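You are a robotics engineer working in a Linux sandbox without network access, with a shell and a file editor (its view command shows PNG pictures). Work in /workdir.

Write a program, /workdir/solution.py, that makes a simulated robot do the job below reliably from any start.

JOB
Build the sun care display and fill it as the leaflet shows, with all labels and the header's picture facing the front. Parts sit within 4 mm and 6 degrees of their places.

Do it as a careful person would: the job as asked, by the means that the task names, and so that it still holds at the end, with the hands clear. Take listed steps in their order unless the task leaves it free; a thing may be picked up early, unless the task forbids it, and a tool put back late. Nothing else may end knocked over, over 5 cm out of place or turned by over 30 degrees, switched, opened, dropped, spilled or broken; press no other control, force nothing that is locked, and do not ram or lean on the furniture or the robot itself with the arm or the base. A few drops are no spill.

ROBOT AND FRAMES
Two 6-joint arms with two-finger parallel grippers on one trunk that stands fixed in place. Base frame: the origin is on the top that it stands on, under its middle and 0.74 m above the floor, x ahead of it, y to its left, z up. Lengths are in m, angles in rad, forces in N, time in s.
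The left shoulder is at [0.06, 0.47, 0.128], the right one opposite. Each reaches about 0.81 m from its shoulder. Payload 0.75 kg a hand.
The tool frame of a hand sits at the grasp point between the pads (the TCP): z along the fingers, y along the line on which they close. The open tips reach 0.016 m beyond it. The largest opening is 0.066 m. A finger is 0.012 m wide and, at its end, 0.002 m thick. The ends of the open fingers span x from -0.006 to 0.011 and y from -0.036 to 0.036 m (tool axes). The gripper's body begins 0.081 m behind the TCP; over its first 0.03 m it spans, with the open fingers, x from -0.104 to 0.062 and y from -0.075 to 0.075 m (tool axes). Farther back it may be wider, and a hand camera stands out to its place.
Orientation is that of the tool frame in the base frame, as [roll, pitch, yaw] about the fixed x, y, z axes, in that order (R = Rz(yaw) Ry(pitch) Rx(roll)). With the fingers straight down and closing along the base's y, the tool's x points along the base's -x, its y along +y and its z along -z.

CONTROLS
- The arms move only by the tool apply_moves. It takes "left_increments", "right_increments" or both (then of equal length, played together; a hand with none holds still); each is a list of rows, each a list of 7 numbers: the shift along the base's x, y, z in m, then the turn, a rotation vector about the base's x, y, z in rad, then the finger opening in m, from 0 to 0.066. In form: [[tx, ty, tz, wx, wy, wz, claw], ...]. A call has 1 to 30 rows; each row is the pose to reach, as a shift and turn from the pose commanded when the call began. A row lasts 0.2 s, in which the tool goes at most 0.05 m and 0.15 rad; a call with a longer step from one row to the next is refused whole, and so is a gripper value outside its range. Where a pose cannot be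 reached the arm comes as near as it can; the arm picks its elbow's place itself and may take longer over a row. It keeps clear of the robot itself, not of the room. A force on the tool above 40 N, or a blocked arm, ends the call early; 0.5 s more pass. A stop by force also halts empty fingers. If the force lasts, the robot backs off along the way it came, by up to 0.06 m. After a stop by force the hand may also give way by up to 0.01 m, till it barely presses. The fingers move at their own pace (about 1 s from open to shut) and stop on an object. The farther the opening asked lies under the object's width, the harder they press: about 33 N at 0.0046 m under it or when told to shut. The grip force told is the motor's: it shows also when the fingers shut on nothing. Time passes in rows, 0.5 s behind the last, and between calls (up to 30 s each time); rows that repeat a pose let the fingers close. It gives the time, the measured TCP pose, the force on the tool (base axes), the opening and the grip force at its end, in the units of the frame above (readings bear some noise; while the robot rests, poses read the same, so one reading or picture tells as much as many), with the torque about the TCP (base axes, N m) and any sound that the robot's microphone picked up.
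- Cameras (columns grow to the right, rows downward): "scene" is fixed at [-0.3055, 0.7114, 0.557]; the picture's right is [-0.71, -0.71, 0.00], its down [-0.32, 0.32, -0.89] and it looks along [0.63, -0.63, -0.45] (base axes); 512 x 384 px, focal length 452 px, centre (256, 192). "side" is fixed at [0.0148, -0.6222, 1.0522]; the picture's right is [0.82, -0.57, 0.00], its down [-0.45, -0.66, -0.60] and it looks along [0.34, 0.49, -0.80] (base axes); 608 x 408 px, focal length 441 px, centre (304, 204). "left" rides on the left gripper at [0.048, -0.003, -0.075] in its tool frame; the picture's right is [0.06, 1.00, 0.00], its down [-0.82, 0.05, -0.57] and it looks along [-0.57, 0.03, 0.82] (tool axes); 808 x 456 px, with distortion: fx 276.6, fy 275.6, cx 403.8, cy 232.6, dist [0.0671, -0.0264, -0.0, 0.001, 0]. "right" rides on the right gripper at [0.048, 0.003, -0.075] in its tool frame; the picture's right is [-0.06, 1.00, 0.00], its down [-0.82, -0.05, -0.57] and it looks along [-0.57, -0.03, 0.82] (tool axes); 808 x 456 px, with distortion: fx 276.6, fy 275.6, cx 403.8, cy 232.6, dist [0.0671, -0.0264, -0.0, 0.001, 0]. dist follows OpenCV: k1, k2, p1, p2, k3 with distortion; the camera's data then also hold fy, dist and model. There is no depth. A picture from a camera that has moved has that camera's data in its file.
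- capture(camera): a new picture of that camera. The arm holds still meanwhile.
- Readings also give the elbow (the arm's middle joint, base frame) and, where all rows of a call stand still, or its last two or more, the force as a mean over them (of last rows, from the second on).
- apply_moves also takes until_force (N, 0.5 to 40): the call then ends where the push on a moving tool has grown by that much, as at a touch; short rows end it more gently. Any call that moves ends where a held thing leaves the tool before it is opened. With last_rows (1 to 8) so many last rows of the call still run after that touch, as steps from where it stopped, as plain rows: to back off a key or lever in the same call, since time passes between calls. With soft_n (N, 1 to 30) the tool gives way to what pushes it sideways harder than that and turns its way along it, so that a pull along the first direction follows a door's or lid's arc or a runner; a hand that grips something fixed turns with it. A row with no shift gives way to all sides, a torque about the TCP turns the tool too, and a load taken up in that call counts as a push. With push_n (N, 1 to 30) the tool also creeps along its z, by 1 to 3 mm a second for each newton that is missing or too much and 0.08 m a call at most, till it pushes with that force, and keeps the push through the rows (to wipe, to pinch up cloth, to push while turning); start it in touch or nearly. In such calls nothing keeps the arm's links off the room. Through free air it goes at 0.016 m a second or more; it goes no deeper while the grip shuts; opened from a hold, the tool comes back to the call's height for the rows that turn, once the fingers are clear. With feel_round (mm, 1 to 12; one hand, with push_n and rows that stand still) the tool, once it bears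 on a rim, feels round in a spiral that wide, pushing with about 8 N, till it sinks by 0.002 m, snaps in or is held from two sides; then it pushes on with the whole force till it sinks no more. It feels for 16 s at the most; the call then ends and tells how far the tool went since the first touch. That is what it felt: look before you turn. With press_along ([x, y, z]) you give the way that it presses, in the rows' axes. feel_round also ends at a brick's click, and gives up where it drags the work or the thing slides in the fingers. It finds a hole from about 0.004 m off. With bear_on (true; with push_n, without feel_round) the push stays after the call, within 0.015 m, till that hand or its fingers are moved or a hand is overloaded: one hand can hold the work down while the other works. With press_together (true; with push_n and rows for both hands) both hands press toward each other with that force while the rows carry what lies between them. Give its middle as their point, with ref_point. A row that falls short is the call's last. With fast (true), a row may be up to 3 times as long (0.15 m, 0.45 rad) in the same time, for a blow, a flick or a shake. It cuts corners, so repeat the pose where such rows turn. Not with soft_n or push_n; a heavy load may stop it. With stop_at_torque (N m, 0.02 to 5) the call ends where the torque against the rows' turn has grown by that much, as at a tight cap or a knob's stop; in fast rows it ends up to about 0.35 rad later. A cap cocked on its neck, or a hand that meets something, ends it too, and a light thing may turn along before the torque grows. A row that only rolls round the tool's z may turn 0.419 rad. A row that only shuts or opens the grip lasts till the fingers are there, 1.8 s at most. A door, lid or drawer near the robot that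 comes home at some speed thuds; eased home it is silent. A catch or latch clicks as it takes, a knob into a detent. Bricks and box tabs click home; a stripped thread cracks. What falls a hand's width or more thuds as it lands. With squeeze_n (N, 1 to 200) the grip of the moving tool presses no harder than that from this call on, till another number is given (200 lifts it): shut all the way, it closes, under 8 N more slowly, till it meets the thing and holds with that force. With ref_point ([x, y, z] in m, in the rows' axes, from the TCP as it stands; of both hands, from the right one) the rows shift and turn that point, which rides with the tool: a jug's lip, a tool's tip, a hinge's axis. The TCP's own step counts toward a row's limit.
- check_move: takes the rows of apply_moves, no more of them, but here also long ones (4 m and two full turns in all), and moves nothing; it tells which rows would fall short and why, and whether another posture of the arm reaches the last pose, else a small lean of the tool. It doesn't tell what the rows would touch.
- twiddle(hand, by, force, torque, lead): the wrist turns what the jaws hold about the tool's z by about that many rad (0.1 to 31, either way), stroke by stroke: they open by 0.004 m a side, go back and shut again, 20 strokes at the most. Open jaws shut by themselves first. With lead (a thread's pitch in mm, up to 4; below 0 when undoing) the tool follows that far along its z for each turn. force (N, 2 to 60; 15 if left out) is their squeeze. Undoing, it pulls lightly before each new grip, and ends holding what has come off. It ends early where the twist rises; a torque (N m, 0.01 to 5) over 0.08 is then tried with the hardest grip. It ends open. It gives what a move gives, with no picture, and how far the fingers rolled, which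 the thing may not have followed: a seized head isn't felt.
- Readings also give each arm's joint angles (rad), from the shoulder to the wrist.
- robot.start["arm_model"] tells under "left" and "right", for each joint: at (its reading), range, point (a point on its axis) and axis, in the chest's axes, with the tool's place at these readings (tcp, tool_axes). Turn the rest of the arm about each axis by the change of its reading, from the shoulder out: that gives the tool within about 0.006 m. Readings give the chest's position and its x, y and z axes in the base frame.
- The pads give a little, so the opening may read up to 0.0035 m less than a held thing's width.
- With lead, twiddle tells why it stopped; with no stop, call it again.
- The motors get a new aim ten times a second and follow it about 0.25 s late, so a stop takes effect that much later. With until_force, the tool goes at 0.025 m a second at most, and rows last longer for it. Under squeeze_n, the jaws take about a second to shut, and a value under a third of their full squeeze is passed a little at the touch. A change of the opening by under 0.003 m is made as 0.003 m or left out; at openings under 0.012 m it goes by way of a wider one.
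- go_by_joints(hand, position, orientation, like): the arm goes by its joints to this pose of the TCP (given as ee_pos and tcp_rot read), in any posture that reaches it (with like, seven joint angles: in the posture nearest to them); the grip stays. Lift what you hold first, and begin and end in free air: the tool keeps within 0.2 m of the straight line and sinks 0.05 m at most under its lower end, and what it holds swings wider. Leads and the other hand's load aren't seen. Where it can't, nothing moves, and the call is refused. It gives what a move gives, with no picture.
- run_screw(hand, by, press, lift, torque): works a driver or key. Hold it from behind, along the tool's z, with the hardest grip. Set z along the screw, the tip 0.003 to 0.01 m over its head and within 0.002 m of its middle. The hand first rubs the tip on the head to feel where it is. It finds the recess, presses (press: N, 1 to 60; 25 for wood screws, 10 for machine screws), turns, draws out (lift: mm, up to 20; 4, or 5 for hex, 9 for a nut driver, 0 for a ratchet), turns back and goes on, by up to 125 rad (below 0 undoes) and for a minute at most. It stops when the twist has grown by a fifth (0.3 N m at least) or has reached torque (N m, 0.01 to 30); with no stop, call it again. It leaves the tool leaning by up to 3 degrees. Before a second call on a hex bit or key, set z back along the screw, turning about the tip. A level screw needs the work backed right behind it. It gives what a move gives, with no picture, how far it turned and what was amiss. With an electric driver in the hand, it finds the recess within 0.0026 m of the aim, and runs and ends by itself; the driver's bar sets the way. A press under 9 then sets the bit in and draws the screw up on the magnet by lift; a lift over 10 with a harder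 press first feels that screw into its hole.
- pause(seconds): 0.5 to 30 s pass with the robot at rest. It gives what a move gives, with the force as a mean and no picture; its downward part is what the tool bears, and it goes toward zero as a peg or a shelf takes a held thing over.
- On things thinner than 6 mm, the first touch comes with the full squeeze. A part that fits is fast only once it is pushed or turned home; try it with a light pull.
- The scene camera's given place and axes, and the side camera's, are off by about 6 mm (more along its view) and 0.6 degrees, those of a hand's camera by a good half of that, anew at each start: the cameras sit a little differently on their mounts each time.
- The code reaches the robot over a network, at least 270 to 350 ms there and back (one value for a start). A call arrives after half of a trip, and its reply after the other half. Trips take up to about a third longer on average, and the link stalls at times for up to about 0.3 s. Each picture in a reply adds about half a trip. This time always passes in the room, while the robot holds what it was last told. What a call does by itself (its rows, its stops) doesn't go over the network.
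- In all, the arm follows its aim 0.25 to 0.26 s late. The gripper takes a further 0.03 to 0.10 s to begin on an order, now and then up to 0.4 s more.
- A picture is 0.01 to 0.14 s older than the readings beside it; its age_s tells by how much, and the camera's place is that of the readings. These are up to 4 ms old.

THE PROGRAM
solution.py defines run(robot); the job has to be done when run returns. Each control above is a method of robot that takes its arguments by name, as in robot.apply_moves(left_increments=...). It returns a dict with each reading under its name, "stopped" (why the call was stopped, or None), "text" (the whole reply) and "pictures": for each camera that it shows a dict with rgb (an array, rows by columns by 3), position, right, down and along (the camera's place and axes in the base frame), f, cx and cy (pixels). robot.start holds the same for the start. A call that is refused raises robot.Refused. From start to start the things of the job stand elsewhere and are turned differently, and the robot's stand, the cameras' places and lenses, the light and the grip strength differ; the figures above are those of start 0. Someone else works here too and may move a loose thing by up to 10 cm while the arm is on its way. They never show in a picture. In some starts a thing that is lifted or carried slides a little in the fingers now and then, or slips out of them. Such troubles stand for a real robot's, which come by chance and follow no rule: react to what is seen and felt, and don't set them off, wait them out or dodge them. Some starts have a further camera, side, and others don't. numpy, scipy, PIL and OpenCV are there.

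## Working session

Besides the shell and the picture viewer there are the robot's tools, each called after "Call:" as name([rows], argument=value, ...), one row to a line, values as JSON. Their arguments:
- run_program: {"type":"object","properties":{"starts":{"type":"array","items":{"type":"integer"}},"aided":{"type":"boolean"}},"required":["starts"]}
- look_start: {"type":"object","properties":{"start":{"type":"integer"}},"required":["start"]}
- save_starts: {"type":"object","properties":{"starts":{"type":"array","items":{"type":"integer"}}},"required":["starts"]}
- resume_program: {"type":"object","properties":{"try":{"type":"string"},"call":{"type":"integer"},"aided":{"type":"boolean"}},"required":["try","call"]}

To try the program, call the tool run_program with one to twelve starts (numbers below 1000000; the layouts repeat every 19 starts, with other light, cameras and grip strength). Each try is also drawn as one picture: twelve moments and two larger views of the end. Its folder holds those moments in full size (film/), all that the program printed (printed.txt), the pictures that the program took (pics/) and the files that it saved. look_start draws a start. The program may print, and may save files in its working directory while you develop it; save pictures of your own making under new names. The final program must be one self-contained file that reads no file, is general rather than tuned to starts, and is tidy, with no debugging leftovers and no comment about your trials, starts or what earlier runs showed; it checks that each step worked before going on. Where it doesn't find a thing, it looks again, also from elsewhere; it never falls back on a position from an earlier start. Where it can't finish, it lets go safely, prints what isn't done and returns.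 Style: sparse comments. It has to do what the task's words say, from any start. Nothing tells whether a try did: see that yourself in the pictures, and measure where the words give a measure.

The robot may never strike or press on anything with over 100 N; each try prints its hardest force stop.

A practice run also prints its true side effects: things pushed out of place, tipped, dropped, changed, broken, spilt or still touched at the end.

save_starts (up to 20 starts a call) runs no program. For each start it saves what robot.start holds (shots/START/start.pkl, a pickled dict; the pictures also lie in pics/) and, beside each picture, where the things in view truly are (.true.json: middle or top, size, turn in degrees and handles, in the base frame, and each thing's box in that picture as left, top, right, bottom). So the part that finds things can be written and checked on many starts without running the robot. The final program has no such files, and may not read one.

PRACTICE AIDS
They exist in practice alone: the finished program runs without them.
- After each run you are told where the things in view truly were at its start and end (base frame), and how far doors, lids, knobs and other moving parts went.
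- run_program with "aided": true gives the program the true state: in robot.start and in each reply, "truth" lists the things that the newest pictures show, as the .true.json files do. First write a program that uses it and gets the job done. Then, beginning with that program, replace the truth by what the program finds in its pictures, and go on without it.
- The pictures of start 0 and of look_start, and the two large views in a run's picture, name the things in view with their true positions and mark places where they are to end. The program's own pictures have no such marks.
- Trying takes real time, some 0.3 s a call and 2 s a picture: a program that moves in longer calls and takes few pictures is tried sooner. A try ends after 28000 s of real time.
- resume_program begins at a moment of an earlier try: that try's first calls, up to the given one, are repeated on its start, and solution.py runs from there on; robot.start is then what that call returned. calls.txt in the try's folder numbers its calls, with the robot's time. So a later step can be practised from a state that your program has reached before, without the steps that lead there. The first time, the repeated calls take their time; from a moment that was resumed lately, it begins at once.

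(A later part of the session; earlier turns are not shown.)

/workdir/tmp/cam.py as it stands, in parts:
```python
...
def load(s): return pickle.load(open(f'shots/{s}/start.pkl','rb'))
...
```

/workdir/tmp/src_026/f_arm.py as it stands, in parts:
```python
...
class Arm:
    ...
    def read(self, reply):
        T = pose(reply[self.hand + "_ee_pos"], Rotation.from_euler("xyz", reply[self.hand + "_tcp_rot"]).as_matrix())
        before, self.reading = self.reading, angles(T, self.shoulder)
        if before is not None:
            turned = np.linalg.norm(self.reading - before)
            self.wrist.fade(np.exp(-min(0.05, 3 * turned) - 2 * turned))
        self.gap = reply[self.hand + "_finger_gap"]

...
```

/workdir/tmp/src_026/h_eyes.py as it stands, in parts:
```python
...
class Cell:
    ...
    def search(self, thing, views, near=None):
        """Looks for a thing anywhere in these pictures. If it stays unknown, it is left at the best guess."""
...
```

```bash
cd /workdir; for s in 107 108 109; do echo == $s; grep -n -B6 -A6 'TROUBLE' runs/027_start$s/log.txt | grep -v ' go \|PARK' | cut -c1-170 | head -50; done
```

```text
== 107
723- 409 1020.0   #183R blue tube True n127 s0.91 u0.4 d[-0.2 0.2 0.3 0.1 0.0 -0.0]  
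724- 410 1022.6   jaw R 0.0 -> 6.8 22.0N 
725- 411 1025.4   line R miss[-0.4 0.2 0.3] z 20.3 F[2 -1 0]
726- 412 1025.4   #184R blue tube True n106 s0.90 u0.3 d[-0.3 -0.5 -0.7 -0.3 0.2 -0.2]  z 19.7
727- 412 1025.4  INSERT R blue tube 
728- 413 1030.7   TEXT apply_moves stopped in row 6 (right hand): the held thing left the tool; the commanded pose is now the measured one
729: 414 1031.7   TROUBLE the arm stopped: stopped in row 6 (right hand): the held thing left the tool; the commanded pose is now the measured one _go/go
730- 415 1032.7  jaw R 0.0 -> 0.9 0.0N 
731- 415 1032.7  SET_ASIDE R
732- 416 1036.0   line R miss[-1.5 0.4 -0.5] z 73.9 F[-4 0 -4]
733- 417 1036.0   #185R blue tube False n3 s0.03 u0.9 d[9.8 0.3 6.6 -0.1 -4.1 1.8]  z 73.9
734- 417 1036.0   plan 2.0 R w1 spot[0 0 107] z[0.01 0.00 -1.00] STAGE [130 -270]
735- 417 1036.0   PUT_DOWN R 
--
872- 509 1326.2   line R miss[0.9 0.2 1.1]  F[5 1 2]
873- 510 1326.2   #217R blue tube True n98 s0.81 u0.3 d[0.2 -0.2 0.1 0.1 0.0 1.0]  
874- 511 1330.2   line R miss[-0.6 -0.1 0.5]  F[3 2 0]
875- 512 1330.2   #218R blue tube True n110 s0.80 u0.7 d[-0.1 -0.3 0.4 0.0 0.1 0.0]  
876- 513 1332.6   jaw R 0.0 -> 7.1 25.4N 
877- 514 1335.3   TEXT apply_moves stopped in row 8 (right hand): the held thing left the tool; the commanded pose is now the measured one
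878: 515 1336.4   TROUBLE the arm stopped: stopped in row 8 (right hand): the held thing left the tool; the commanded pose is now the measured one line
879- 516 1337.4  jaw R 0.0 -> 0.0 26.1N 
880- 517 1338.9  jaw R 20.0 -> 20.1 0.0N 
881- 518 1342.3  line R miss[-0.6 -0.0 0.6]  F[1 0 1]
882- 519 1343.9  jaw R 66.0 -> 65.6 0.0N 
883- 519 1343.9  INSPECT blue tube
884- 519 1343.9   RELOCATE blue tube
== 108
169- 102  285.8  PICK R shelf 
172- 104  290.4   #46R shelf True n416 s0.96 u0.2 d[-0.0 0.5 0.2 -0.1 -0.1 0.0]  
173- 105  294.1   line R miss[0.6 -0.3 -0.5]  F[-0 -1 -1]
174- 106  294.1   #47R shelf False n53 s0.15 u5.5 d[-0.4 -6.8 -0.2 -0.0 0.0 0.2]  
175: 106  294.1   TROUBLE the shelf is not where it was pick/grasp/confirm
176- 107  296.5  jaw R 49.0 -> 49.0 0.1N 
177- 108  300.0  line R miss[0.3 0.7 -0.1]  F[0 1 -0]
178- 109  301.3  jaw R 66.0 -> 66.0 0.1N 
179- 109  301.3  INSPECT shelf
== 109
296- 170  464.7   #76R plinth True n173 s0.98 u0.1 d[-0.7 -0.0 -0.2 -0.0 -0.0 0.1]  
297- 170  464.7   #76R header True n61 s0.68 u0.0 d[-0.1 -0.2 -0.2 0.4 -0.0 0.0]  
298- 171  468.7   line R miss[0.7 0.9 -2.4]  F[6 8 4]
299- 172  468.7   #77R plinth True n119 s0.72 u0.0 d[0.2 -0.3 -0.0 -0.0 -0.0 -0.0]  
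300- 172  468.7   #77R header False n44 s0.46 u1.5 d[0.0 1.3 0.2 0.8 0.1 -3.1]  
301: 172  468.7   TROUBLE the header is not where it was pick/grasp/confirm
302- 173  471.3  jaw R 40.1 -> 40.0 0.0N 
303- 174  474.8  line R miss[-1.2 -0.5 2.4]  F[-5 -5 -5]
304- 175  476.3  jaw R 66.0 -> 66.0 0.1N 
305- 175  476.3  INSPECT header
--
873- 469 1213.8   #208R blue tube True n104 s0.91 u1.7 d[-0.4 -0.0 0.8 0.0 0.0 -0.2]  
874- 470 1216.5   jaw R 0.0 -> 7.5 16.7N 
875- 471 1219.4   line R miss[-0.3 -0.3 -0.5] z 19.6 F[2 -0 -0]
876- 472 1219.4   #209R blue tube True n88 s0.89 u1.9 d[-0.6 0.0 2.1 -0.0 0.0 -0.5]  z 21.2
877- 472 1219.4  INSERT R blue tube 
878- 473 1230.0   TEXT apply_moves stopped in row 29 (right hand): the held thing left the tool; the commanded pose is now the measured one
879: 474 1231.1   TROUBLE the arm stopped: stopped in row 29 (right hand): the held thing left the tool; the commanded pose is now the measured one _go/go
880- 475 1232.2  jaw R 0.0 -> 0.0 25.8N 
881- 476 1233.7  jaw R 20.0 -> 20.0 0.0N 
882- 477 1237.3  line R miss[-0.6 -0.1 0.4]  F[1 -1 -2]
883- 478 1239.0  jaw R 66.0 -> 66.0 0.1N 
884- 478 1239.0  INSPECT blue tube
885- 478 1239.0   RELOCATE blue tube
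--
948- 511 1342.4   line R miss[-0.3 0.1 0.7]  F[1 1 -0]
949- 512 1342.4   #222R blue tube True n85 s0.79 u0.4 d[0.0 0.1 -0.0 0.0 0.0 -1.7]  
950- 513 1346.7   line R miss[-0.3 0.0 -0.0]  F[0 1 -1]
951- 514 1346.7   #223R blue tube True n93 s0.81 u2.0 d[-0.5 -0.4 0.3 -0.1 -0.0 0.6]  
952- 515 1349.3   jaw R 0.0 -> 8.1 18.4N 
953- 516 1352.1   TEXT apply_moves stopped in row 7 (right hand): the held thing left the tool; the commanded pose is now the measured one
954: 517 1353.2   TROUBLE the arm stopped: stopped in row 7 (right hand): the held thing left the tool; the commanded pose is now the measured one line
955- 518 1354.2  jaw R 0.0 -> 0.0 12.1N 
956- 519 1355.7  jaw R 20.0 -> 20.0 0.0N 
957- 520 1359.2  line R miss[-1.0 -0.1 0.3]  F[-4 -2 -4]
958- 521 1360.9  jaw R 66.0 -> 65.7 0.0N 
959- 521 1360.9  INSPECT blue tube
960- 521 1360.9   RELOCATE blue tube
```

View /workdir/runs/027_start107/film.png

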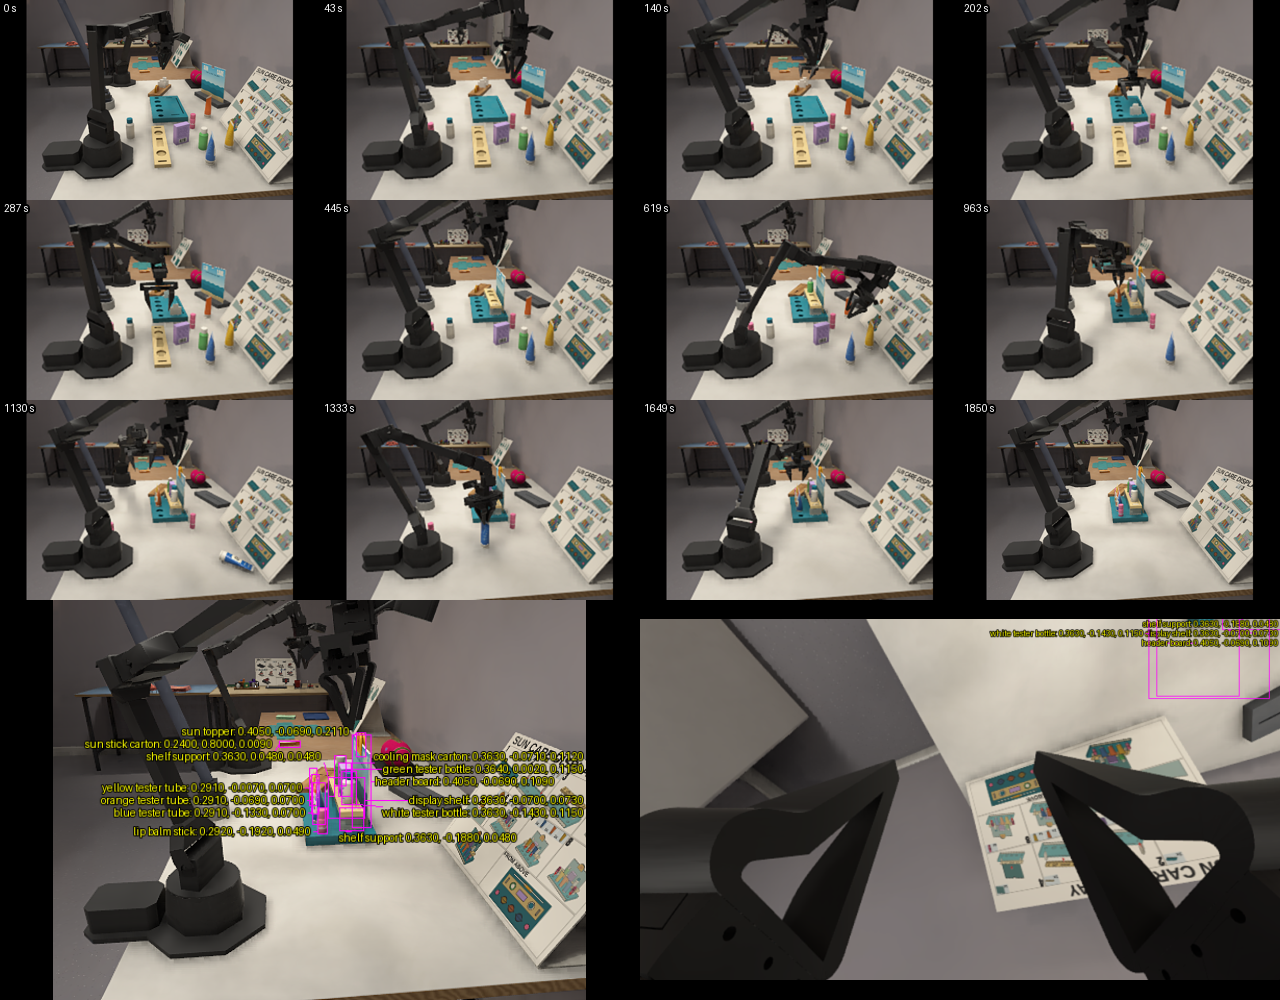

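```bash
cd /workdir; cat > tmp/tubes.py <<'E'
import glob,re,collections
rows=[]
for f in sorted(glob.glob('runs/0[12][0-9]_start*/log.txt')):
    run=f.split('/')[1]
    if int(run[:3])<17: continue
    L=open(f).read().split('\n')
    plan=None
    for i,l in enumerate(L):
        m=re.search(r' plan [\d.]+ (\w) w(\d+) spot\[(.*?)\] z\[(.*?)\]',l)
        if m: plan=m.groups()
        m=re.search(r'PICK (\w) (.*?) *$',l)
        if m:
            name=m.group(2); gap=None; out='ok'
            for k in L[i+1:]:
                g=re.search(r'jaw \w 0.0 -> ([\d.]+) ([\d.]+)N',k)
                if g and gap is None: gap=g.groups()
                if 'INDUCED DROP' in k: out='induced';break
                if 'left the tool' in k or 'slipped out' in k: out='SLIP';break
                if 'LET_GO' in k: break
                if 'TROUBLE' in k: out='trouble';break
            rows.append((run,name,plan,gap,out))
c=collections.defaultdict(collections.Counter)
for r in rows: c[(r[1].split()[-1],r[2][1])][r[4]]+=1
for k in sorted(c): print(k,dict(c[k]))
for r in rows:
    if r[4]=='SLIP': print(r)
print([ (r[3][0],r[3][1]) for r in rows if r[0][:3]=='027' and 'tube' in r[1] and r[2][1]=='8' and r[3]])
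E
python3 tmp/tubes.py; sed -n '/^class Arm/,$p' src/f_arm.py
```

```text
class Arm:
    """One arm, steered in its joints so that their sag and friction can be made up for."""

    def __init__(self, robot, hand, belief):
        self.robot, self.hand, self.side = robot, hand, SIDE[hand]
        self.shoulder = np.array(robot.start["arm_model"][hand]["point"][1]) + robot.start["chest position"]
        self.bias = JointErrors(belief, self, None, [0.8, 0.6, 0.8, 1.8, 1.8, 2.5])
        self.wrist = JointErrors(belief, self, self.bias, [0.06, 0.07, 0.07, 0.12, 0.12, 0.12])
        self.camera = Frame(belief, self.wrist, MOUNT[hand], spread(3.5, 0.35))
        self.lens = Errors(belief, [0.007, 1, 1, 0, 0, 0])
        self.reading, self.sample, self.other = None, None, None
        self.aim, self.anchored, self.jaw, self.load, self.grip = None, False, OPEN, None, None
        self.way = np.zeros(6)
        self.drag = np.array([2.7, 18.5, 8.0, 3.0, 4.6, 3.0]) * 1e-3
        self.droop = np.array([0, 4.0, -2.3, 0, 0.9, 0]) * 1e-3
        self.read(robot.start)

    def read(self, reply):
        T = pose(reply[self.hand + "_ee_pos"], Rotation.from_euler("xyz", reply[self.hand + "_tcp_rot"]).as_matrix())
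        before, self.reading = self.reading, angles(T, self.shoulder)
        if before is not None:
            turned = np.linalg.norm(self.reading - before)
            self.wrist.fade(np.exp(-min(0.05, 3 * turned) - 2 * turned))
        self.gap = reply[self.hand + "_finger_gap"]

    def call(self, control, **arguments):
        try:
            reply = getattr(self.robot, control)(**arguments)
        except self.robot.Refused as refusal:
            raise Trouble(f"a move was refused: {refusal}")
        self.read(reply)
        self.other.read(reply)
        return reply

    @property
    def error(self):
        return self.bias.x + self.wrist.x

    @property
    def q(self):
        return self.reading + self.error

    @property
    def tool(self):
        return self.pose_at(self.q)

    @property
    def holding(self):
        return self.load is not None and self.gap > 0.0007

    def pose_at(self, q):
        return frames(q, self.shoulder)[0][0]

    def camera_at(self, reading):
        return self.pose_at(reading + self.bias.x) @ self.camera.local

    def nearest(self, T):
        """Joint angles for a tool pose, which may lean a little if it is too far out."""
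        T, angle = eased(T, self.shoulder, self.load.local[:3, 3] if self.load else PAD)
        return angles(T, self.shoulder) * (1 if angle < 0.3 else np.nan)

    def solve(self, T):
        q = self.nearest(T)
        return q if within(q) else None

    def command(self, q, way):
        """What to ask of the joints so that they come to rest at q when turning these ways."""
        T, elbow, wrist = (v[0] for v in frames(q, self.shoulder))
        out = np.array([np.cos(q[0]), np.sin(q[0]), 0])
        e, w, t = ((p - self.shoulder) @ out for p in (elbow, wrist, T[:3, 3]))
        weight = 3.9 * e + 4.4 * (e + w) + 3.9 * (w + t), 4.4 * (w - e) + 3.9 * (w + t - 2 * e)
        sag = np.array([0, 2.5 * weight[0], 2.4 * weight[1], 0, 0, 0]) * 1e-3 + self.droop
        drag = self.drag * [1, 0.5 + 0.072 * weight[0], 1, 1, 1, 1]
        return q - self.error - sag + drag * way

    def anchor(self):
        """Makes the commanded pose known, leaving the arm where it is. Where that is refused, a guess has to do."""
        if self.anchored:
            return
        self.way, self.aim = np.zeros(6), self.command(self.q, 0)
        T, like = self.pose_at(self.aim), np.insert(self.aim * [-self.side, 1, 1, -self.side, 1, -self.side], 2, 0)
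        with suppress(Trouble):
            self.call("go_by_joints", hand=self.hand, position=T[:3, 3].tolist(), like=like.tolist(),
                      orientation=Rotation.from_matrix(T[:3, :3]).as_euler("xyz").tolist())
            self.anchored = True

    def play(self, aims, jaw=None, **options):
        """Runs joint commands as rows. Returns why they were cut short, or None."""
        self.jaw = self.jaw if jaw is None else float(np.clip(jaw, 0, OPEN))
        rows, last = [], self.aim
        for aim in aims:
            step = offset(self.pose_at(last), self.pose_at(aim))
            n = int(max(np.linalg.norm(step[:3]) / 0.047, np.linalg.norm(step[3:]) / 0.143)) + 1
            rows += [last + (aim - last) * (k + 1) / n for k in range(n)]
            last = aim
        for first in range(0, len(rows), 30):
            part, start = rows[first:first + 30], self.pose_at(self.aim)
            moves = [[*map(float, T[:3, 3] - start[:3, 3]), *map(float, turn_of(T @ inv(start))), self.jaw]
                     for T in frames(part, self.shoulder)[0]]
            reply = self.call("apply_moves", **{self.hand + "_increments": moves}, **options)
            self.aim = part[-1]
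            if reply["stopped"] or "out of reach" in reply["text"]:
                self.anchored = False
                self.anchor()
                return reply["stopped"] or "out of reach"
        return None

    def follow(self, path, speed=1.0, jaw=None, free=True):
        """Goes through joint waypoints, easing in and out.

        A free move ends with the command in the middle of the friction, where the joints do not creep,
        and teaches their droop and drag.
        """
        self.anchor()
        speed = np.repeat(np.broadcast_to(speed, len(path)), 8)
        path = np.vstack([self.q, path])
        fine = np.vstack([np.linspace(a, b, 8, endpoint=False) for a, b in zip(path, path[1:])] + [path[-1]])
        T = frames(fine, self.shoulder)[0]
        shift = np.linalg.norm(np.diff(T[:, :3, 3], axis=0), axis=1)
        angle = Rotation.from_matrix(T[1:, :3, :3] @ T[:-1, :3, :3].transpose(0, 2, 1)).magnitude()
        length = np.r_[0, np.cumsum(np.maximum(shift / 0.04, angle / 0.13) / speed + 1e-9)]
        n = int(np.ceil(length[-1])) + 2
        pace = np.minimum(1, np.minimum(np.arange(n) + 0.7, np.arange(n)[::-1] + 0.35) / 2)
        marks = np.cumsum(pace) / pace.sum() * length[-1]
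        rows = np.vstack([self.q, np.stack([np.interp(marks, length, fine[:, j]) for j in range(6)], 1)])
        aims = []
        for k in range(1, n + 1):
            coming = rows[min(k + 2, n)] - rows[max(min(k - 1, n - 4), 0)]
            self.way = np.where(np.abs(coming) > STILL, np.sign(coming), self.way)
            if k == 1:
                aims.append((self.aim + self.command(rows[0], self.way)) / 2)
            aims.append(self.command(rows[k], self.way))
        stopped = self.play(aims + [aims[-1], aims[-1], self.command(rows[-1], 0)] * free, jaw)
        if free and not stopped:
            miss = np.clip(aims[-1] - self.command(self.q, self.way), -0.006, 0.006)
            miss *= (rows[-1] - rows[max(n - 6, 0)]) * self.way > 0.01
            self.droop -= 0.1 * miss
            self.drag = np.maximum(self.drag + 0.04 * miss * self.way, 0)
            self.way = np.zeros(6)
        return stopped

    def line(self, *poses, speed=0.4, jaw=None, free=True):
        """Goes straight from one tool pose to the next."""
        path = []
        for start, end in zip((self.tool, *poses), poses):
            step = offset(start, end)
            n = int(np.linalg.norm(step[:3]) / 0.015 + np.linalg.norm(step[3:]) / 0.1) + 1
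            path += [self.nearest(between(start, end, (k + 1) / n)) for k in range(n)]
        if np.isnan(path).any() or np.abs(np.diff([self.q, *path], axis=0)).max() > 1:
            raise Trouble("the way is out of reach")
        stopped = self.follow(path, speed, jaw, free)
        if stopped:
            raise Trouble("the arm stopped: " + stopped)

    def settle(self, T, point, tolerance, tries=2):
        """Corrects till a point of the tool is within a tolerance (mm, base axes) of its place under T."""
        for _ in range(tries):
            if (np.abs(apply(T, point) - apply(self.tool, point)) < np.array(tolerance) * MM).all():
                return
            self.line(T, speed=0.1)

    def set_jaw(self, jaw, **options):
        self.anchor()
        return self.play([self.aim], jaw, **options)

    def view(self, picture):
        view = View(picture, self.lens.x)
        view.arm, view.reading = self, self.reading
        mask_fingers(view, self.camera.local, self.gap)
        return view

    def look(self):
        return self.view(self.robot.capture(camera=self.hand)["pictures"][self.hand])

Traceback (most recent call last):
  File "/workdir/tmp/tubes.py", line 23, in <module>
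    for r in rows: c[(r[1].split()[-1],r[2][1])][r[4]]+=1
                                       ~~~~^^^
TypeError: 'NoneType' object is not subscriptable
```

```bash
cd /workdir; sed -i "s/    plan=None/    plan=('?','?','','')/" tmp/tubes.py; python3 tmp/tubes.py
```

```text
('balm', '24') {'ok': 116, 'trouble': 12, 'induced': 6, 'SLIP': 1}
('bottle', '24') {'ok': 136, 'trouble': 1, 'induced': 14}
('bottle', '34') {'ok': 6, 'trouble': 1}
('carton', '24') {'ok': 20, 'induced': 2}
('carton', '60') {'ok': 65, 'induced': 5, 'SLIP': 2, 'trouble': 1}
('header', '4') {'ok': 64, 'trouble': 2, 'induced': 1}
('header', '?') {'ok': 4, 'trouble': 1}
('shelf', '23') {'ok': 9, 'trouble': 1}
('shelf', '56') {'ok': 55, 'SLIP': 3, 'trouble': 9, 'induced': 8}
('shelf', '?') {'ok': 5, 'trouble': 1}
('support', '56') {'ok': 75, 'trouble': 11, 'induced': 9}
('support', '6') {'ok': 64, 'induced': 9, 'trouble': 10}
('support', '?') {'ok': 11, 'SLIP': 1, 'trouble': 1}
('topper', '12') {'ok': 65, 'trouble': 6, 'induced': 9}
('topper', '60') {'ok': 2}
('topper', '?') {'trouble': 4}
('tube', '33') {'trouble': 10, 'ok': 24}
('tube', '48') {'ok': 11}
('tube', '8') {'ok': 167, 'trouble': 16, 'SLIP': 8, 'induced': 16}
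('tube', '?') {'ok': 1}
('018_start3', 'support', ('?', '?', '', ''), ('4.7', '32.6'), 'SLIP')
('019_start1', 'shelf', ('R', '56', '0 0 11', '-0.36 0.00 -0.93'), ('55.4', '23.1'), 'SLIP')
('019_start1', 'blue tube', ('R', '8', '0 0 106', '-0.50 0.00 -0.87'), ('8.9', '15.7'), 'SLIP')
('019_start6', 'shelf', ('R', '56', '0 0 11', '0.00 0.00 -1.00'), ('55.4', '24.8'), 'SLIP')
('019_start6', 'orange tube', ('R', '8', '0 0 106', '0.00 0.00 -1.00'), ('8.4', '20.1'), 'SLIP')
('019_start7', 'orange tube', ('R', '8', '0 0 106', '0.00 0.00 -1.00'), ('7.4', '23.3'), 'SLIP')
('021_start10', 'shelf', ('R', '56', '30 0 11', '-0.36 0.00 -0.93'), ('55.4', '30.9'), 'SLIP')
('022_start30', 'carton', ('R', '60', '0 0 68', '0.00 0.17 -0.98'), ('58.7', '14.5'), 'SLIP')
('022_start30', 'carton', ('R', '60', '0 0 68', '0.00 0.17 -0.98'), ('58.7', '14.6'), 'SLIP')
('023_start43', 'lip balm', ('R', '24', '0 0 59', '-0.82 0.48 -0.31'), ('22.7', '13.8'), 'SLIP')
('024_start48', 'yellow tube', ('R', '8', '0 0 106', '-0.34 0.00 -0.94'), ('8.4', '18.0'), 'SLIP')
('027_start107', 'blue tube', ('R', '8', '0 0 106', '0.00 0.00 -1.00'), ('6.8', '22.0'), 'SLIP')
('027_start107', 'blue tube', ('R', '8', '0 0 106', '0.00 0.00 -1.00'), ('7.1', '25.4'), 'SLIP')
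('027_start109', 'blue tube', ('R', '8', '0 0 106', '0.00 0.00 -1.00'), ('7.5', '16.7'), 'SLIP')
('027_start109', 'blue tube', ('R', '8', '0 0 106', '0.00 0.00 -1.00'), ('8.1', '18.4'), 'SLIP')
[('7.8', '19.2'), ('7.6', '25.5'), ('6.9', '17.5'), ('6.9', '20.6'), ('7.1', '21.2'), ('8.1', '15.0'), ('7.8', '17.9'), ('7.8', '19.3'), ('7.4', '23.4'), ('7.8', '22.6'), ('9.0', '18.4'), ('8.3', '19.9'), ('8.0', '17.9'), ('7.4', '21.4'), ('8.6', '15.6'), ('7.4', '15.5'), ('8.2', '14.9'), ('8.1', '24.1'), ('7.6', '22.7'), ('7.0', '25.8'), ('8.0', '20.9'), ('7.3', '22.2'), ('7.3', '23.5'), ('6.6', '25.4'), ('7.1', '14.4'), ('6.8', '22.0'), ('7.1', '25.4'), ('7.7', '22.0'), ('8.4', '15.2'), ('8.4', '15.3'), ('7.4', '14.9'), ('7.3', '22.9'), ('7.5', '21.2'), ('7.5', '16.7'), ('8.1', '18.4'), ('7.7', '21.5'), ('8.5', '18.7'), ('8.2', '19.0'), ('7.8', '20.9'), ('7.2', '20.7'), ('8.0', '20.3'), ('8.4', '23.3')]
```

```bash
cd /workdir; awk '$1>=412 && $1<=545' runs/027_start107/log.txt | grep -v 'PARK\|plinth' | cut -c1-150 | head -150
```

```text
 412 1025.4   #184R blue tube True n106 s0.90 u0.3 d[-0.3 -0.5 -0.7 -0.3 0.2 -0.2]  z 19.7
 412 1025.4  INSERT R blue tube 
 413 1030.7   TEXT apply_moves stopped in row 6 (right hand): the held thing left the tool; the commanded pose is now the measured one
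 414 1031.7   TROUBLE the arm stopped: stopped in row 6 (right hand): the held thing left the tool; the commanded pose is now the measured one _go/go
 415 1032.7  jaw R 0.0 -> 0.9 0.0N 
 415 1032.7  SET_ASIDE R
 416 1036.0   line R miss[-1.5 0.4 -0.5] z 73.9 F[-4 0 -4]
 417 1036.0   #185R blue tube False n3 s0.03 u0.9 d[9.8 0.3 6.6 -0.1 -4.1 1.8]  z 73.9
 417 1036.0   plan 2.0 R w1 spot[0 0 107] z[0.01 0.00 -1.00] STAGE [130 -270]
 417 1036.0   PUT_DOWN R 
 418 1045.0    go R [134 -265 138] q[1.23 -0.44 2.32 -0.00 1.25 0.70] miss[1.0 3.4 3.7]
 419 1045.0    #186R blue tube False n7 s0.09 u2.5 d[15.0 -0.5 14.2 -0.0 -6.4 -1.2]  z 23.7
 420 1048.7    line R miss[1.0 1.2 0.5] z 5.5 F[-0 1 -2]
 421 1050.7    press R miss[0.3 1.3 -0.1] z -1.1 F[1 -0 4]
 421 1050.7    LET_GO R
 422 1052.0     jaw R 12.9 -> 12.9 0.1N 
 423 1055.5     line R miss[0.5 -0.1 0.3]  F[-2 0 -0]
 424 1057.1     jaw R 66.0 -> 66.0 0.0N 
 424 1057.1  INSPECT blue tube
 425 1059.9   go R [120 -274 180] q[1.28 -0.51 2.21 -0.01 1.43 0.81] miss[0.1 -0.0 -0.5]
 426 1059.9   #187R blue tube False n0 s0.00 u0.0 d[0.0 0.0 0.0 0.0 0.0 0.0]  
 426 1059.9   RELOCATE blue tube
 428 1069.3    go R [179 -200 197] q[1.15 -0.18 1.87 0.01 1.49 -2.94] miss[-0.1 0.9 -0.1]
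 429 1069.3    #188R lip balm True n91 s0.99 u0.7 d[0.9 0.5 -0.1 -0.0 0.0 0.0]  
 430 1075.4    go R [158 -343 243] q[0.69 -0.72 2.14 0.18 1.66 -1.22] miss[-0.1 -0.8 0.4]
 431 1075.4    #189R lip balm True n77 s0.99 u0.8 d[1.2 0.7 -0.1 0.1 -0.0 0.0]  
 432 1081.5    go R [229 -150 229] q[1.08 0.04 1.53 0.01 1.63 -2.92] miss[0.9 0.6 0.4]
 433 1081.5    #190R lip balm True n88 s0.98 u0.3 d[0.6 -0.5 0.0 -0.1 -0.0 0.0]  
 433 1081.5    search blue tube False [130 -269 56] 
 434 1088.7    go R [141 -331 286] q[0.87 -0.72 1.99 0.14 1.75 -0.83] miss[0.3 -0.8 1.1]
 435 1088.7    #191R lip balm True n87 s0.97 u0.3 d[0.1 0.8 0.1 0.1 0.1 -0.0]  
 435 1088.7    search blue tube False [130 -269 56] 
 436 1093.8    go R [206 -362 299] q[0.35 -0.52 1.84 0.28 1.90 -1.82] miss[-0.0 -0.3 -1.1]
 437 1093.8    #192R lip balm True n86 s0.98 u0.2 d[0.3 -0.4 -0.1 -0.1 0.0 0.0]  
 437 1093.8    search blue tube False [130 -269 56] 
 438 1101.1    go R [186 -167 269] q[1.16 -0.02 1.47 0.03 1.81 -2.87] miss[0.5 1.4 -0.8]
 439 1101.1    #193R lip balm True n87 s0.95 u0.2 d[-0.4 0.1 -0.2 -0.0 0.0 0.0]  
 439 1101.1    search blue tube False [130 -269 56] 
 441 1113.0     go R [294 -555 368] q[-0.35 -0.35 1.45 0.00 1.90 0.00] miss[-0.1 0.1 -0.4]
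 442 1119.0    go L [214 -8 226] q[-1.19 0.32 1.18 -0.20 1.40 0.69] miss[3.9 -0.7 0.7]
 443 1119.0    #194L lip balm True n90 s1.00 u0.8 d[1.8 0.6 0.5 -0.0 -0.1 0.1]  
 443 1119.0    search blue tube False [130 -269 56] 
 444 1124.7    go L [300 -24 284] q[-1.04 0.64 0.46 -0.24 1.76 1.05] miss[0.9 0.2 -0.5]
 445 1124.7    #195L lip balm True n90 s0.98 u0.2 d[0.6 -0.1 -0.2 -0.0 -0.0 0.0]  
 445 1124.7    search blue tube False [130 -269 56] 
 446 1130.2    go L [208 -138 255] q[-1.29 0.73 0.46 -0.12 1.41 0.43] miss[0.2 -0.8 1.0]
 447 1130.2    #196L lip balm True n72 s0.97 u0.7 d[1.3 0.6 0.8 -0.1 -0.1 0.1]  
 447 1130.2    search blue tube False [130 -269 56] 
 448 1136.3    go L [264 -111 253] q[-1.08 0.76 0.46 -0.51 1.48 1.08] miss[1.5 0.1 2.9]
 449 1136.3    #197L lip balm True n91 s0.99 u0.3 d[-0.1 -0.7 -0.6 -0.0 0.0 -0.0]  
 449 1136.3    search blue tube False [504 -514 25] 
 450 1146.1     go L [295 554 370] q[0.35 -0.35 1.45 0.00 1.90 0.00] miss[1.0 -1.0 1.3]
 452 1154.5    go R [576 -538 244] q[-0.13 0.67 0.46 0.00 1.95 -2.95] miss[3.0 -0.6 -9.1]
 453 1154.5    #198R lip balm None   
 453 1154.5    search blue tube False [504 -514 25] 
 455 1166.2    go R [232 -54 221] q[1.19 0.34 1.12 -0.03 1.70 2.39] miss[-0.3 0.1 -0.6]
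 456 1166.2    #199R lip balm True n75 s0.99 u1.1 d[0.1 2.0 -1.0 0.1 0.1 0.1]  
 456 1166.2    search blue tube False [504 -514 25] 
 457 1174.6    go R [444 -607 237] q[-0.38 0.15 1.35 0.08 1.62 -1.38] miss[0.1 1.0 0.0]
 458 1174.6    #200R lip balm None   
 458 1174.6    search blue tube False [504 -514 25] 
 460 1186.1    go R [556 -505 281] q[-0.07 0.61 0.46 -0.00 2.01 2.89] miss[1.4 0.0 -3.6]
 461 1186.1    #201R lip balm True n65 s0.96 u0.6 d[-1.0 -0.8 -0.4 0.0 0.1 0.0]  
 461 1186.1    search blue tube True [504 -554 13] 
 462 1198.2   go R [544 -532 123] q[-0.07 0.65 0.94 -0.14 1.76 2.56] miss[-0.5 -0.4 -7.5]
 463 1198.2   #202R blue tube True n107 s0.91 u0.9 d[0.8 -3.6 -0.1 -1.8 -0.1 -4.2]  
 463 1198.2  INSPECT blue tube
 464 1202.4   go R [540 -540 136] q[-0.11 0.62 0.98 -0.08 1.73 2.71] miss[-0.4 0.7 0.8]
 465 1202.4   #203R blue tube True n111 s0.95 u0.4 d[0.5 1.7 0.1 0.7 -0.2 -0.1]  
 465 1202.4  plan 24.8 R w33 spot[0 0 36] z[-0.16 0.93 -0.34] STAGE [282 -468]
 465 1202.4  PICK R blue tube 
 467 1217.8   go R [506 -548 77] q[-0.22 0.75 1.00 0.10 1.86 -2.65] miss[-0.1 0.3 -0.5]
 468 1217.8   #204R blue tube True n66 s0.78 u0.5 d[-0.1 -0.5 0.2 0.6 -0.1 1.6]  
 469 1221.2   line R miss[0.8 -0.6 -2.0]  F[6 -1 -2]
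 470 1221.2   #205R blue tube True n67 s0.76 u0.6 d[-0.1 -0.8 0.4 0.1 -0.1 -2.4]  
 471 1225.1   line R miss[0.2 -0.5 1.7]  F[-7 2 -3]
 472 1225.1   #206R blue tube True n74 s0.78 u1.2 d[0.2 -0.6 0.2 -0.4 -0.1 1.3]  
 473 1227.6   jaw R 0.0 -> 35.0 15.9N 
 474 1230.4   line R miss[-0.1 0.5 -1.7] z 36.7 F[4 -1 -1]
 475 1230.4   #207R blue tube True n57 s0.72 u0.4 d[1.4 -4.9 3.3 -4.8 -1.2 0.3]  z 38.8
 475 1230.4  PUT_DOWN R 
 478 1248.2   go R [301 -436 43] q[0.27 0.12 2.16 -0.17 1.29 2.45] miss[-0.5 0.4 -1.1]
 479 1248.2   #208R blue tube True n57 s0.73 u0.4 d[0.2 0.2 0.1 0.3 -0.1 -0.3]  z 37.9
 480 1251.6   line R miss[-0.1 -0.2 0.1] z 24.5 F[2 1 -0]
 481 1253.7   press R miss[0.1 0.4 0.9] z 19.3 F[1 0 4]
 481 1253.7   LET_GO R
 482 1255.7    jaw R 47.0 -> 46.9 0.1N 
 483 1259.2    line R miss[0.2 0.5 0.1]  F[0 -0 -0]
 484 1260.4    jaw R 66.0 -> 66.0 0.1N 
 484 1260.4  INSPECT blue tube
 485 1264.1   go R [336 -362 116] q[0.54 0.10 1.90 -0.25 1.52 2.59] miss[1.6 1.4 -0.1]
 486 1264.1   #209R blue tube True n116 s0.84 u4.4 d[3.2 1.7 -1.2 1.1 -1.1 14.7]  
 486 1264.1   #209R lip balm None   
 486 1264.1   #209R lip balm True n55 s0.87 u2.5 d[-2.1 0.2 1.1 -0.2 -0.0 -0.1]  
 486 1264.1  plan 7.8 R w33 spot[0 0 36] z[0.11 0.63 -0.77] STAGE [280 -420]
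 486 1264.1  PICK R blue tube 
 487 1271.0   go R [325 -404 69] q[0.52 0.43 1.84 -0.40 1.76 2.68] miss[0.0 1.0 0.8]
 488 1271.0   #210R blue tube True n77 s0.80 u1.0 d[-0.9 0.4 -0.4 -0.5 0.2 -1.2]  
 489 1274.3   line R miss[-0.2 0.3 0.5]  F[-1 -1 -0]
 490 1274.3   #211R blue tube True n75 s0.76 u0.8 d[-0.2 -0.4 -0.5 -0.3 0.1 0.1]  
 491 1278.4   line R miss[-0.9 -1.0 -1.2]  F[1 1 -2]
 492 1278.4   #212R blue tube True n50 s0.70 u10.2 d[-0.3 -0.2 2.4 0.1 0.0 1.1]  
 493 1281.7   line R miss[-0.8 0.6 -0.9]  F[-2 -1 -1]
 494 1283.3   jaw R 0.0 -> 34.2 14.2N 
 495 1286.2   line R miss[0.4 0.4 -0.8] z 37.7 F[4 3 -1]
 496 1286.2   #213R blue tube True n65 s0.81 u1.4 d[0.2 -1.1 -1.2 -0.9 -0.2 -1.7]  z 38.8
 496 1286.2  PUT_DOWN R 
 498 1298.4   go R [286 -417 61] q[0.28 0.25 2.02 -0.06 1.59 -0.07] miss[0.3 1.4 0.5]
 499 1298.4   #214R blue tube True n63 s0.81 u4.6 d[-0.2 0.2 1.3 0.0 0.1 0.0]  z 21.7
 500 1301.8   line R miss[0.0 -0.6 -0.7] z 4.3 F[1 0 -2]
 501 1303.9   press R miss[0.3 -0.4 0.8] z -0.2 F[1 0 2]
 501 1303.9   LET_GO R
 502 1305.2    jaw R 46.2 -> 46.2 0.0N 
 503 1308.6    line R miss[0.4 0.4 0.3]  F[4 0 -0]
 504 1310.0    jaw R 66.0 -> 66.0 0.0N 
 504 1310.0  INSPECT blue tube
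 505 1315.4   go R [265 -408 219] q[0.29 -0.48 2.07 -0.00 1.55 0.95] miss[0.3 0.1 1.8]
 506 1315.4   #215R blue tube True n103 s0.88 u0.6 d[-0.8 2.1 -0.3 0.2 0.0 -0.2]  
 506 1315.4   #215R lip balm True n89 s0.99 u0.1 d[0.3 0.5 0.2 0.0 -0.1 0.0]  
 506 1315.4   #215R lip balm None   
 506 1315.4  plan 0.0 R w8 spot[0 0 106] z[0.00 0.00 -1.00] 
 506 1315.4  PICK R blue tube 
 507 1322.9   go R [278 -420 173] q[0.23 -0.43 2.18 -0.00 1.39 -1.86] miss[-0.0 -1.0 0.0]
 508 1322.9   #216R blue tube True n95 s0.86 u0.8 d[-1.3 0.3 0.3 -0.2 0.1 0.8]  
 509 1326.2   line R miss[0.9 0.2 1.1]  F[5 1 2]
 510 1326.2   #217R blue tube True n98 s0.81 u0.3 d[0.2 -0.2 0.1 0.1 0.0 1.0]  
 511 1330.2   line R miss[-0.6 -0.1 0.5]  F[3 2 0]
 512 1330.2   #218R blue tube True n110 s0.80 u0.7 d[-0.1 -0.3 0.4 0.0 0.1 0.0]  
 513 1332.6   jaw R 0.0 -> 7.1 25.4N 
 514 1335.3   TEXT apply_moves stopped in row 8 (right hand): the held thing left the tool; the commanded pose is now the measured one
 515 1336.4   TROUBLE the arm stopped: stopped in row 8 (right hand): the held thing left the tool; the commanded pose is now the measured one line
 516 1337.4  jaw R 0.0 -> 0.0 26.1N 
 517 1338.9  jaw R 20.0 -> 20.1 0.0N 
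 518 1342.3  line R miss[-0.6 -0.0 0.6]  F[1 0 1]
 519 1343.9  jaw R 66.0 -> 65.6 0.0N 
 519 1343.9  INSPECT blue tube
 519 1343.9   RELOCATE blue tube
 520 1349.7    go R [215 -411 271] q[0.50 -0.72 2.04 -0.12 1.68 0.68] miss[-0.7 -0.2 -0.1]
 521 1349.7    #219R lip balm None   
 521 1349.7    #219R lip balm None   
 522 1355.9    go R [337 -548 206] q[-0.41 -0.10 1.79 0.19 1.67 -2.42] miss[0.5 1.0 0.1]
 523 1355.9    #220R lip balm None   
 523 1355.9    #220R lip balm None   
 525 1365.7    go R [306 -397 227] q[0.33 -0.30 1.89 -0.05 1.61 2.41] miss[-0.2 -0.9 0.9]
 526 1365.7    #221R lip balm None   
 526 1365.7    #221R lip balm True n94 s1.00 u0.8 d[0.7 -1.8 0.2 -0.2 0.0 0.0]  
 526 1365.7    search blue tube True [273 -424 54] 
 527 1382.3   go R [326 -385 128] q[0.41 0.25 1.75 -0.15 1.84 2.93] miss[-0.3 0.3 0.5]
 528 1382.3   #222R blue tube True n106 s0.83 u1.3 d[-1.0 5.2 1.2 2.0 2.1 1.6]  
 528 1382.3   #222R lip balm None   
```

```bash
cd /workdir; cat > tmp/slides.py <<'E'
import glob,re,collections,pickle
import numpy as np
for f in sorted(glob.glob('runs/0[12][0-9]_start*/log.txt')):
    run=f.split('/')[1]
    if int(run[:3]) not in (19,22,23,24,27): continue
    L=open(f).read().split('\n'); out=[]; w=''; first=False
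    for l in L:
        m=re.search(r' plan [\d.]+ (\w) w(\d+)',l)
        if m: w=m.group(2)
        if 'jaw' in l and ' 0.0 ->' in l: first=True
        m=re.search(r'#\d+\w (.*?) (True|False) n\d+ s([\d.]+) u([\d.]+) d\[(.*?)\].*( z [\d.-]+|at\[)',l)
        if m:
            d=np.array(m.group(5).split(),float)
            if m.group(2)=='True' and (np.linalg.norm(d[:3])>4 or np.abs(d[3:5]).max()>5) and w not in('33',):
                out.append(f"{l.split()[0]}:{m.group(1).split()[-1]}w{w}{'*' if first else ''} {np.linalg.norm(d[:3]):.0f}mm z{d[2]:.0f} {np.abs(d[3:5]).max():.0f}d")
            first=False
        if 'left the tool;' in l and 'TEXT' in l: out.append(f'{l.split()[0]}:SLIP w{w}')
    if out: print(run,'|'.join(out)[:330])
E
python3 tmp/slides.py
cat > tmp/gf.py <<'E'
import glob,pickle
for f in sorted(glob.glob('runs/027_start*/rec.pkl')):
    R=pickle.load(open(f,'rb'))['rec']; jaw={'left':1,'right':1}; low=[]
    for i,(n,k,m) in enumerate(R):
        if not isinstance(m,dict) or 'left_ee_pos' not in m: continue
        for h in jaw:
            if h+'_increments' in k: jaw[h]=k[h+'_increments'][-1][6]
            if jaw[h]==0 and m[h+'_finger_gap']>0.0007 and m[h+'_grip_force']<10: low.append((i+1,h[0],m[h+'_finger_gap'],m[h+'_grip_force']))
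    print(f[5:17],low[:8])
E
python3 tmp/gf.py
```

```text
019_start0 347:tubew8* 5mm z1 2d|352:tubew8 4mm z-1 2d|564:balmw24 4mm z0 3d
019_start1 110:SLIP w56|615:SLIP w8
019_start10 84:supportw6 17mm z-17 2d|144:headerw4 4mm z1 1d|245:cartonw60* 5mm z-5 0d|248:cartonw60 13mm z-13 4d
019_start11 308:cartonw60 9mm z9 4d|311:cartonw60 9mm z-8 2d|437:tubew8 4mm z-1 2d
019_start2 51:supportw56 7mm z-6 2d|138:headerw4* 30mm z-0 9d|140:headerw4 8mm z-2 2d|142:headerw4 31mm z-9 8d|151:headerw4 5mm z2 1d|448:tubew8 4mm z-2 1d
019_start3 64:supportw56 4mm z-0 4d|162:headerw4* 4mm z0 1d|294:cartonw60 6mm z-6 0d|304:cartonw60 5mm z0 4d|419:tubew8 5mm z1 3d
019_start4 484:tubew8* 4mm z-0 2d|560:tubew8 6mm z-1 3d
019_start5 151:headerw4 5mm z1 1d|347:tubew8 5mm z-1 3d|383:tubew8 5mm z-3 2d|451:tubew8 4mm z-1 2d
019_start6 129:SLIP w56|275:cartonw60 4mm z-4 1d|372:SLIP w8
019_start7 51:supportw56 7mm z-6 1d|155:headerw4 5mm z-5 0d|377:SLIP w8|482:tubew8 4mm z0 2d
019_start8 427:tubew8 4mm z0 2d|431:tubew8 10mm z-1 6d|433:tubew8 9mm z0 5d|440:tubew8 5mm z-1 2d|444:tubew8 5mm z-0 2d|474:tubew8 5mm z-0 2d
019_start9 241:bottlew24 4mm z0 3d|242:bottlew24 4mm z1 2d|429:tubew8 5mm z-0 3d
022_start19 67:supportw56 5mm z1 7d|71:supportw56 5mm z-0 6d|392:tubew8* 7mm z0 4d|397:tubew8 10mm z-0 5d|425:tubew8 4mm z4 0d
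022_start20 57:supportw56 5mm z-1 4d|152:headerw4 5mm z0 1d
022_start21 171:headerw4 5mm z-0 1d
022_start22 405:tubew8 4mm z-0 2d|411:tubew8 4mm z-1 2d
022_start23 147:headerw4 11mm z-6 4d|398:tubew8 5mm z-0 3d|416:tubew8* 6mm z6 1d|508:balmw24 3mm z-3 5d|510:balmw24 5mm z1 4d|516:balmw24 3mm z-2 6d
022_start24 63:supportw56 4mm z0 4d|237:bottlew24 4mm z4 1d|326:bottlew24 4mm z0 2d|362:tubew8 4mm z-1 2d
022_start25 207:topperw12* 3mm z1 7d|211:topperw12 2mm z0 6d
022_start26 52:supportw56 4mm z-4 2d|136:supportw6 5mm z-0 5d|163:shelfw56 7mm z-7 0d|192:headerw4* 7mm z0 2d|198:headerw4 7mm z1 2d|237:topperw12 5mm z5 0d|340:cartonw60 5mm z-5 1d|396:tubew8 6mm z-4 2d|398:tubew8 5mm z-5 1d|467:tubew8 5mm z1 2d|490:tubew8 5mm z-4 0d
022_start28 402:tubew8 5mm z1 3d|410:tubew8 5mm z-0 3d|440:tubew8 4mm z-1 2d|526:balmw24 7mm z-1 4d
022_start29 89:supportw6 7mm z-6 3d|280:bottlew24 4mm z0 3d|306:tubew8 4mm z-4 1d|340:tubew8 6mm z-5 2d|358:tubew8 5mm z-1 2d|362:tubew8 5mm z-1 3d|365:tubew8 4mm z2 2d|371:tubew8 5mm z1 2d|375:tubew8 9mm z-2 4d|397:tubew8 5mm z-1 2d|400:tubew8 4mm z1 2d|440:tubew8 7mm z-0 3d|446:tubew8 5mm z-1 2d|477:tubew8 4mm z-1 3d
022_start30 57:supportw56 5mm z-1 4d|59:supportw56 5mm z2 5d|60:supportw56 5mm z-0 5d|262:cartonw60* 20mm z-20 1d|263:SLIP w60|329:SLIP w60|354:cartonw60* 18mm z-18 2d|365:cartonw60 6mm z1 4d|515:tubew8 8mm z-7 1d
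022_start31 64:supportw56 5mm z-1 5d|362:tubew8 5mm z-1 2d|396:tubew8 5mm z-0 3d|399:tubew8 4mm z2 1d|403:tubew8 7mm z-2 4d|405:tubew8 6mm z-0 3d|408:tubew8 7mm z4 4d
023_start32 138:supportw6 5mm z0 6d|203:headerw4 4mm z0 1d|365:cartonw60 8mm z2 8d|367:cartonw60 4mm z1 4d|369:cartonw60 10mm z3 9d|421:cartonw60 41mm z7 21d|672:tubew8 7mm z2 3d|675:tubew8 5mm z1 2d|679:tubew8 5mm z-1 2d|681:tubew8 5mm z-0 3d|684:tubew8 6mm z5 0d|691:tubew8 5mm z-1 3d
023_start33 53:supportw56 4mm z-0 5d
023_start34 54:supportw56 4mm z-2 3d|367:cartonw60 6mm z-0 5d|443:bottlew24 4mm z-1 4d|565:tubew8* 4mm z1 2d|611:tubew8 9mm z-8 0d
023_start35 139:supportw6 4mm z0 4d|177:supportw6 5mm z4 6d|470:tubew8 5mm z-2 2d|502:tubew8* 5mm z1 3d
023_start36 238:headerw4* 5mm z0 1d|242:headerw4 5mm z-0 1d|446:cartonw60 4mm z0 3d
023_start38 465:tubew8* 6mm z-1 4d|601:tubew8 5mm z2 2d|603:tubew8 4mm z1 2d|605:tubew8 6mm z-2 3d
023_start39 52:supportw56 6mm z-5 2d|54:supportw56 4mm z-2 4d|518:tubew8 6mm z-6 2d|623:balmw24* 6mm z4 4d
023_start40 133:supportw6 5mm z0 5d
023_start41 233:topperw60 2mm z-0 6d|476:tubew8* 4mm z1 2d|482:tubew8 4mm z-1 2d|489:tubew8 4mm z0 3d|492:tubew8 5mm z1 2d|495:tubew8 5mm z-1 2d|519:tubew8 14mm z-6 6d|523:tubew8 13mm z7 8d|533:tubew8 6mm z-1 3d|535:tubew8 5mm z0 2d
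023_start43 158:headerw4* 8mm z1 2d|162:headerw4 5mm z0 1d|634:tubew8 5mm z-2 4d|661:tubew8 5mm z-2 2d|685:tubew8 34mm z7 18d|687:tubew8 36mm z8 18d|689:tubew8 7mm z5 1d|690:tubew8 8mm z6 0d|704:tubew8 6mm z-1 3d|723:balmw24* 7mm z4 6d|804:SLIP w24
024_start44 202:headerw4 4mm z-1 1d|249:headerw4 4mm z-1 1d|262:headerw4 7mm z0 2d|374:cartonw60 5mm z1 4d
024_start46 520:tubew8 5mm z5 0d|522:tubew8 8mm z-0 4d|614:balmw24 2mm z-2 6d|668:tubew8* 5mm z2 3d|670:tubew8 7mm z3 6d|672:tubew8 10mm z-2 7d|680:tubew8 4mm z-2 2d
024_start47 53:supportw56 4mm z0 5d
024_start48 177:shelfw56 4mm z-4 4d|219:headerw4 5mm z0 1d|229:headerw4 6mm z2 2d|527:SLIP w8|596:tubew8 4mm z-1 2d|622:tubew8 4mm z-2 2d|634:tubew8 5mm z-2 2d
024_start49 123:supportw56 4mm z0 5d|642:tubew8 4mm z4 1d|644:tubew8 4mm z-4 2d|690:tubew8 5mm z-1 3d
024_start50 59:supportw56 5mm z-0 3d|186:headerw4* 5mm z-0 1d|224:topperw12 6mm z-6 1d|433:tubew8 4mm z-1 3d|494:tubew8 5mm z-1 2d|496:tubew8 4mm z0 2d|499:tubew8 4mm z0 2d|503:tubew8 6mm z-0 3d
024_start51 63:supportw56 4mm z-1 5d
024_start52 58:supportw56 6mm z-5 4d
024_start53 1232:topperw12 26mm z-14 15d|1242:topperw12 4mm z-1 10d|1272:topperw12 14mm z14 7d
024_start54 303:headerw4* 6mm z0 2d|557:tubew8 4mm z1 2d|561:tubew8 6mm z0 3d|570:tubew8 4mm z-1 2d|591:tubew8* 4mm z1 2d|602:tubew8 5mm z2 2d|612:tubew8 4mm z-4 0d|621:tubew8 6mm z3 2d|629:tubew8 4mm z-3 1d|633:tubew8 6mm z2 2d|636:tubew8 7mm z-1 3d|638:tubew8 9mm z0 4d|640:tubew8 6mm z1 2d|643:tubew8 5mm z4 3d|645:tubew8 4mm z-2 1d
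024_start55 59:supportw56 4mm z1 5d|60:supportw56 4mm z0 4d|489:tubew8 4mm z4 1d|562:balmw24* 6mm z0 5d
027_start100 147:headerw4* 5mm z-1 1d|381:tubew8 4mm z-1 2d|411:tubew8 6mm z-1 3d|413:tubew8 5mm z0 3d|416:tubew8 5mm z2 2d|421:tubew8 5mm z-1 2d|423:tubew8 5mm z-1 3d|425:tubew8 10mm z-9 2d
027_start101 324:tubew8 7mm z-7 2d|385:tubew8 5mm z-2 2d|387:tubew8 6mm z0 3d|390:tubew8 5mm z2 1d|394:tubew8 5mm z-0 2d|402:tubew8 6mm z-1 4d|405:tubew8 5mm z3 3d|406:tubew8 5mm z-2 2d|410:tubew8 7mm z-2 3d|417:tubew8 4mm z1 2d|421:tubew8 4mm z-0 2d|423:tubew8 8mm z-2 4d|426:tubew8 5mm z2 2d|432:tubew8 7mm z-2 3d|434:tubew8 6mm z-0 3d|437:t
027_start102 116:shelfw56 6mm z-6 0d|142:headerw4* 8mm z1 2d|146:headerw4 9mm z1 3d|148:headerw4 4mm z0 1d|249:cartonw60* 10mm z-10 1d
027_start104 154:headerw4 5mm z-0 2d|371:tubew8 5mm z4 2d|440:tubew8 15mm z5 8d|447:tubew8 27mm z1 13d
027_start106 89:supportw6 5mm z-0 6d|412:tubew8 4mm z-0 2d|419:tubew8 5mm z-1 3d|421:tubew8 6mm z-1 3d|430:tubew8 5mm z-0 2d|480:tubew8 5mm z-0 3d|493:tubew8 5mm z-2 2d|500:tubew8 4mm z-1 2d|502:tubew8 6mm z-0 3d|505:tubew8 5mm z2 2d|509:tubew8 4mm z-1 2d|511:tubew8 6mm z-1 3d
027_start107 329:tubew8 6mm z-5 1d|338:tubew8 5mm z-0 2d|340:tubew8 5mm z0 2d|349:tubew8 5mm z2 1d|391:tubew8 5mm z-1 2d|413:SLIP w8|514:SLIP w8|546:tubew8 7mm z-3 4d|548:tubew8 10mm z8 5d|553:tubew8 23mm z-22 1d|566:tubew8 6mm z-0 2d|580:tubew8 6mm z2 3d|583:tubew8 8mm z-0 3d|595:tubew8 33mm z4 16d|600:tubew8 5mm z1 1d|602:tubew8 5mm z1 1d|
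027_start108 197:topperw12 10mm z-8 5d|274:bottlew24 5mm z-5 0d|365:tubew8 6mm z-3 5d|367:tubew8 6mm z-0 4d|381:tubew8 4mm z-1 2d|445:tubew8 33mm z-0 21d
027_start109 51:supportw56 4mm z-4 1d|81:supportw6 6mm z-6 0d|190:headerw4* 4mm z0 1d|194:headerw4 5mm z-0 1d|414:tubew8 6mm z-2 3d|444:tubew8 6mm z-5 0d|473:SLIP w8|516:SLIP w8|555:tubew8 7mm z-0 4d|558:tubew8 5mm z1 2d|562:tubew8 5mm z-0 3d|564:tubew8 7mm z-1 3d
027_start110 399:tubew8 4mm z0 2d|408:tubew8 5mm z-0 3d
027_start111 363:tubew8 5mm z-1 2d|365:tubew8 6mm z-1 2d
027_start100 []
027_start101 []
027_start102 []
027_start103 []
027_start104 []
027_start105 []
027_start106 []
027_start107 [(413, 'r', 0.0009, 0.1), (414, 'r', 0.0009, 0.0), (415, 'r', 0.0009, 0.0), (416, 'r', 0.0009, 0.0), (418, 'r', 0.0009, 0.0), (420, 'r', 0.0009, 0.1), (421, 'r', 0.0009, 0.1)]
027_start108 []
027_start109 []
027_start110 []
027_start111 []
```

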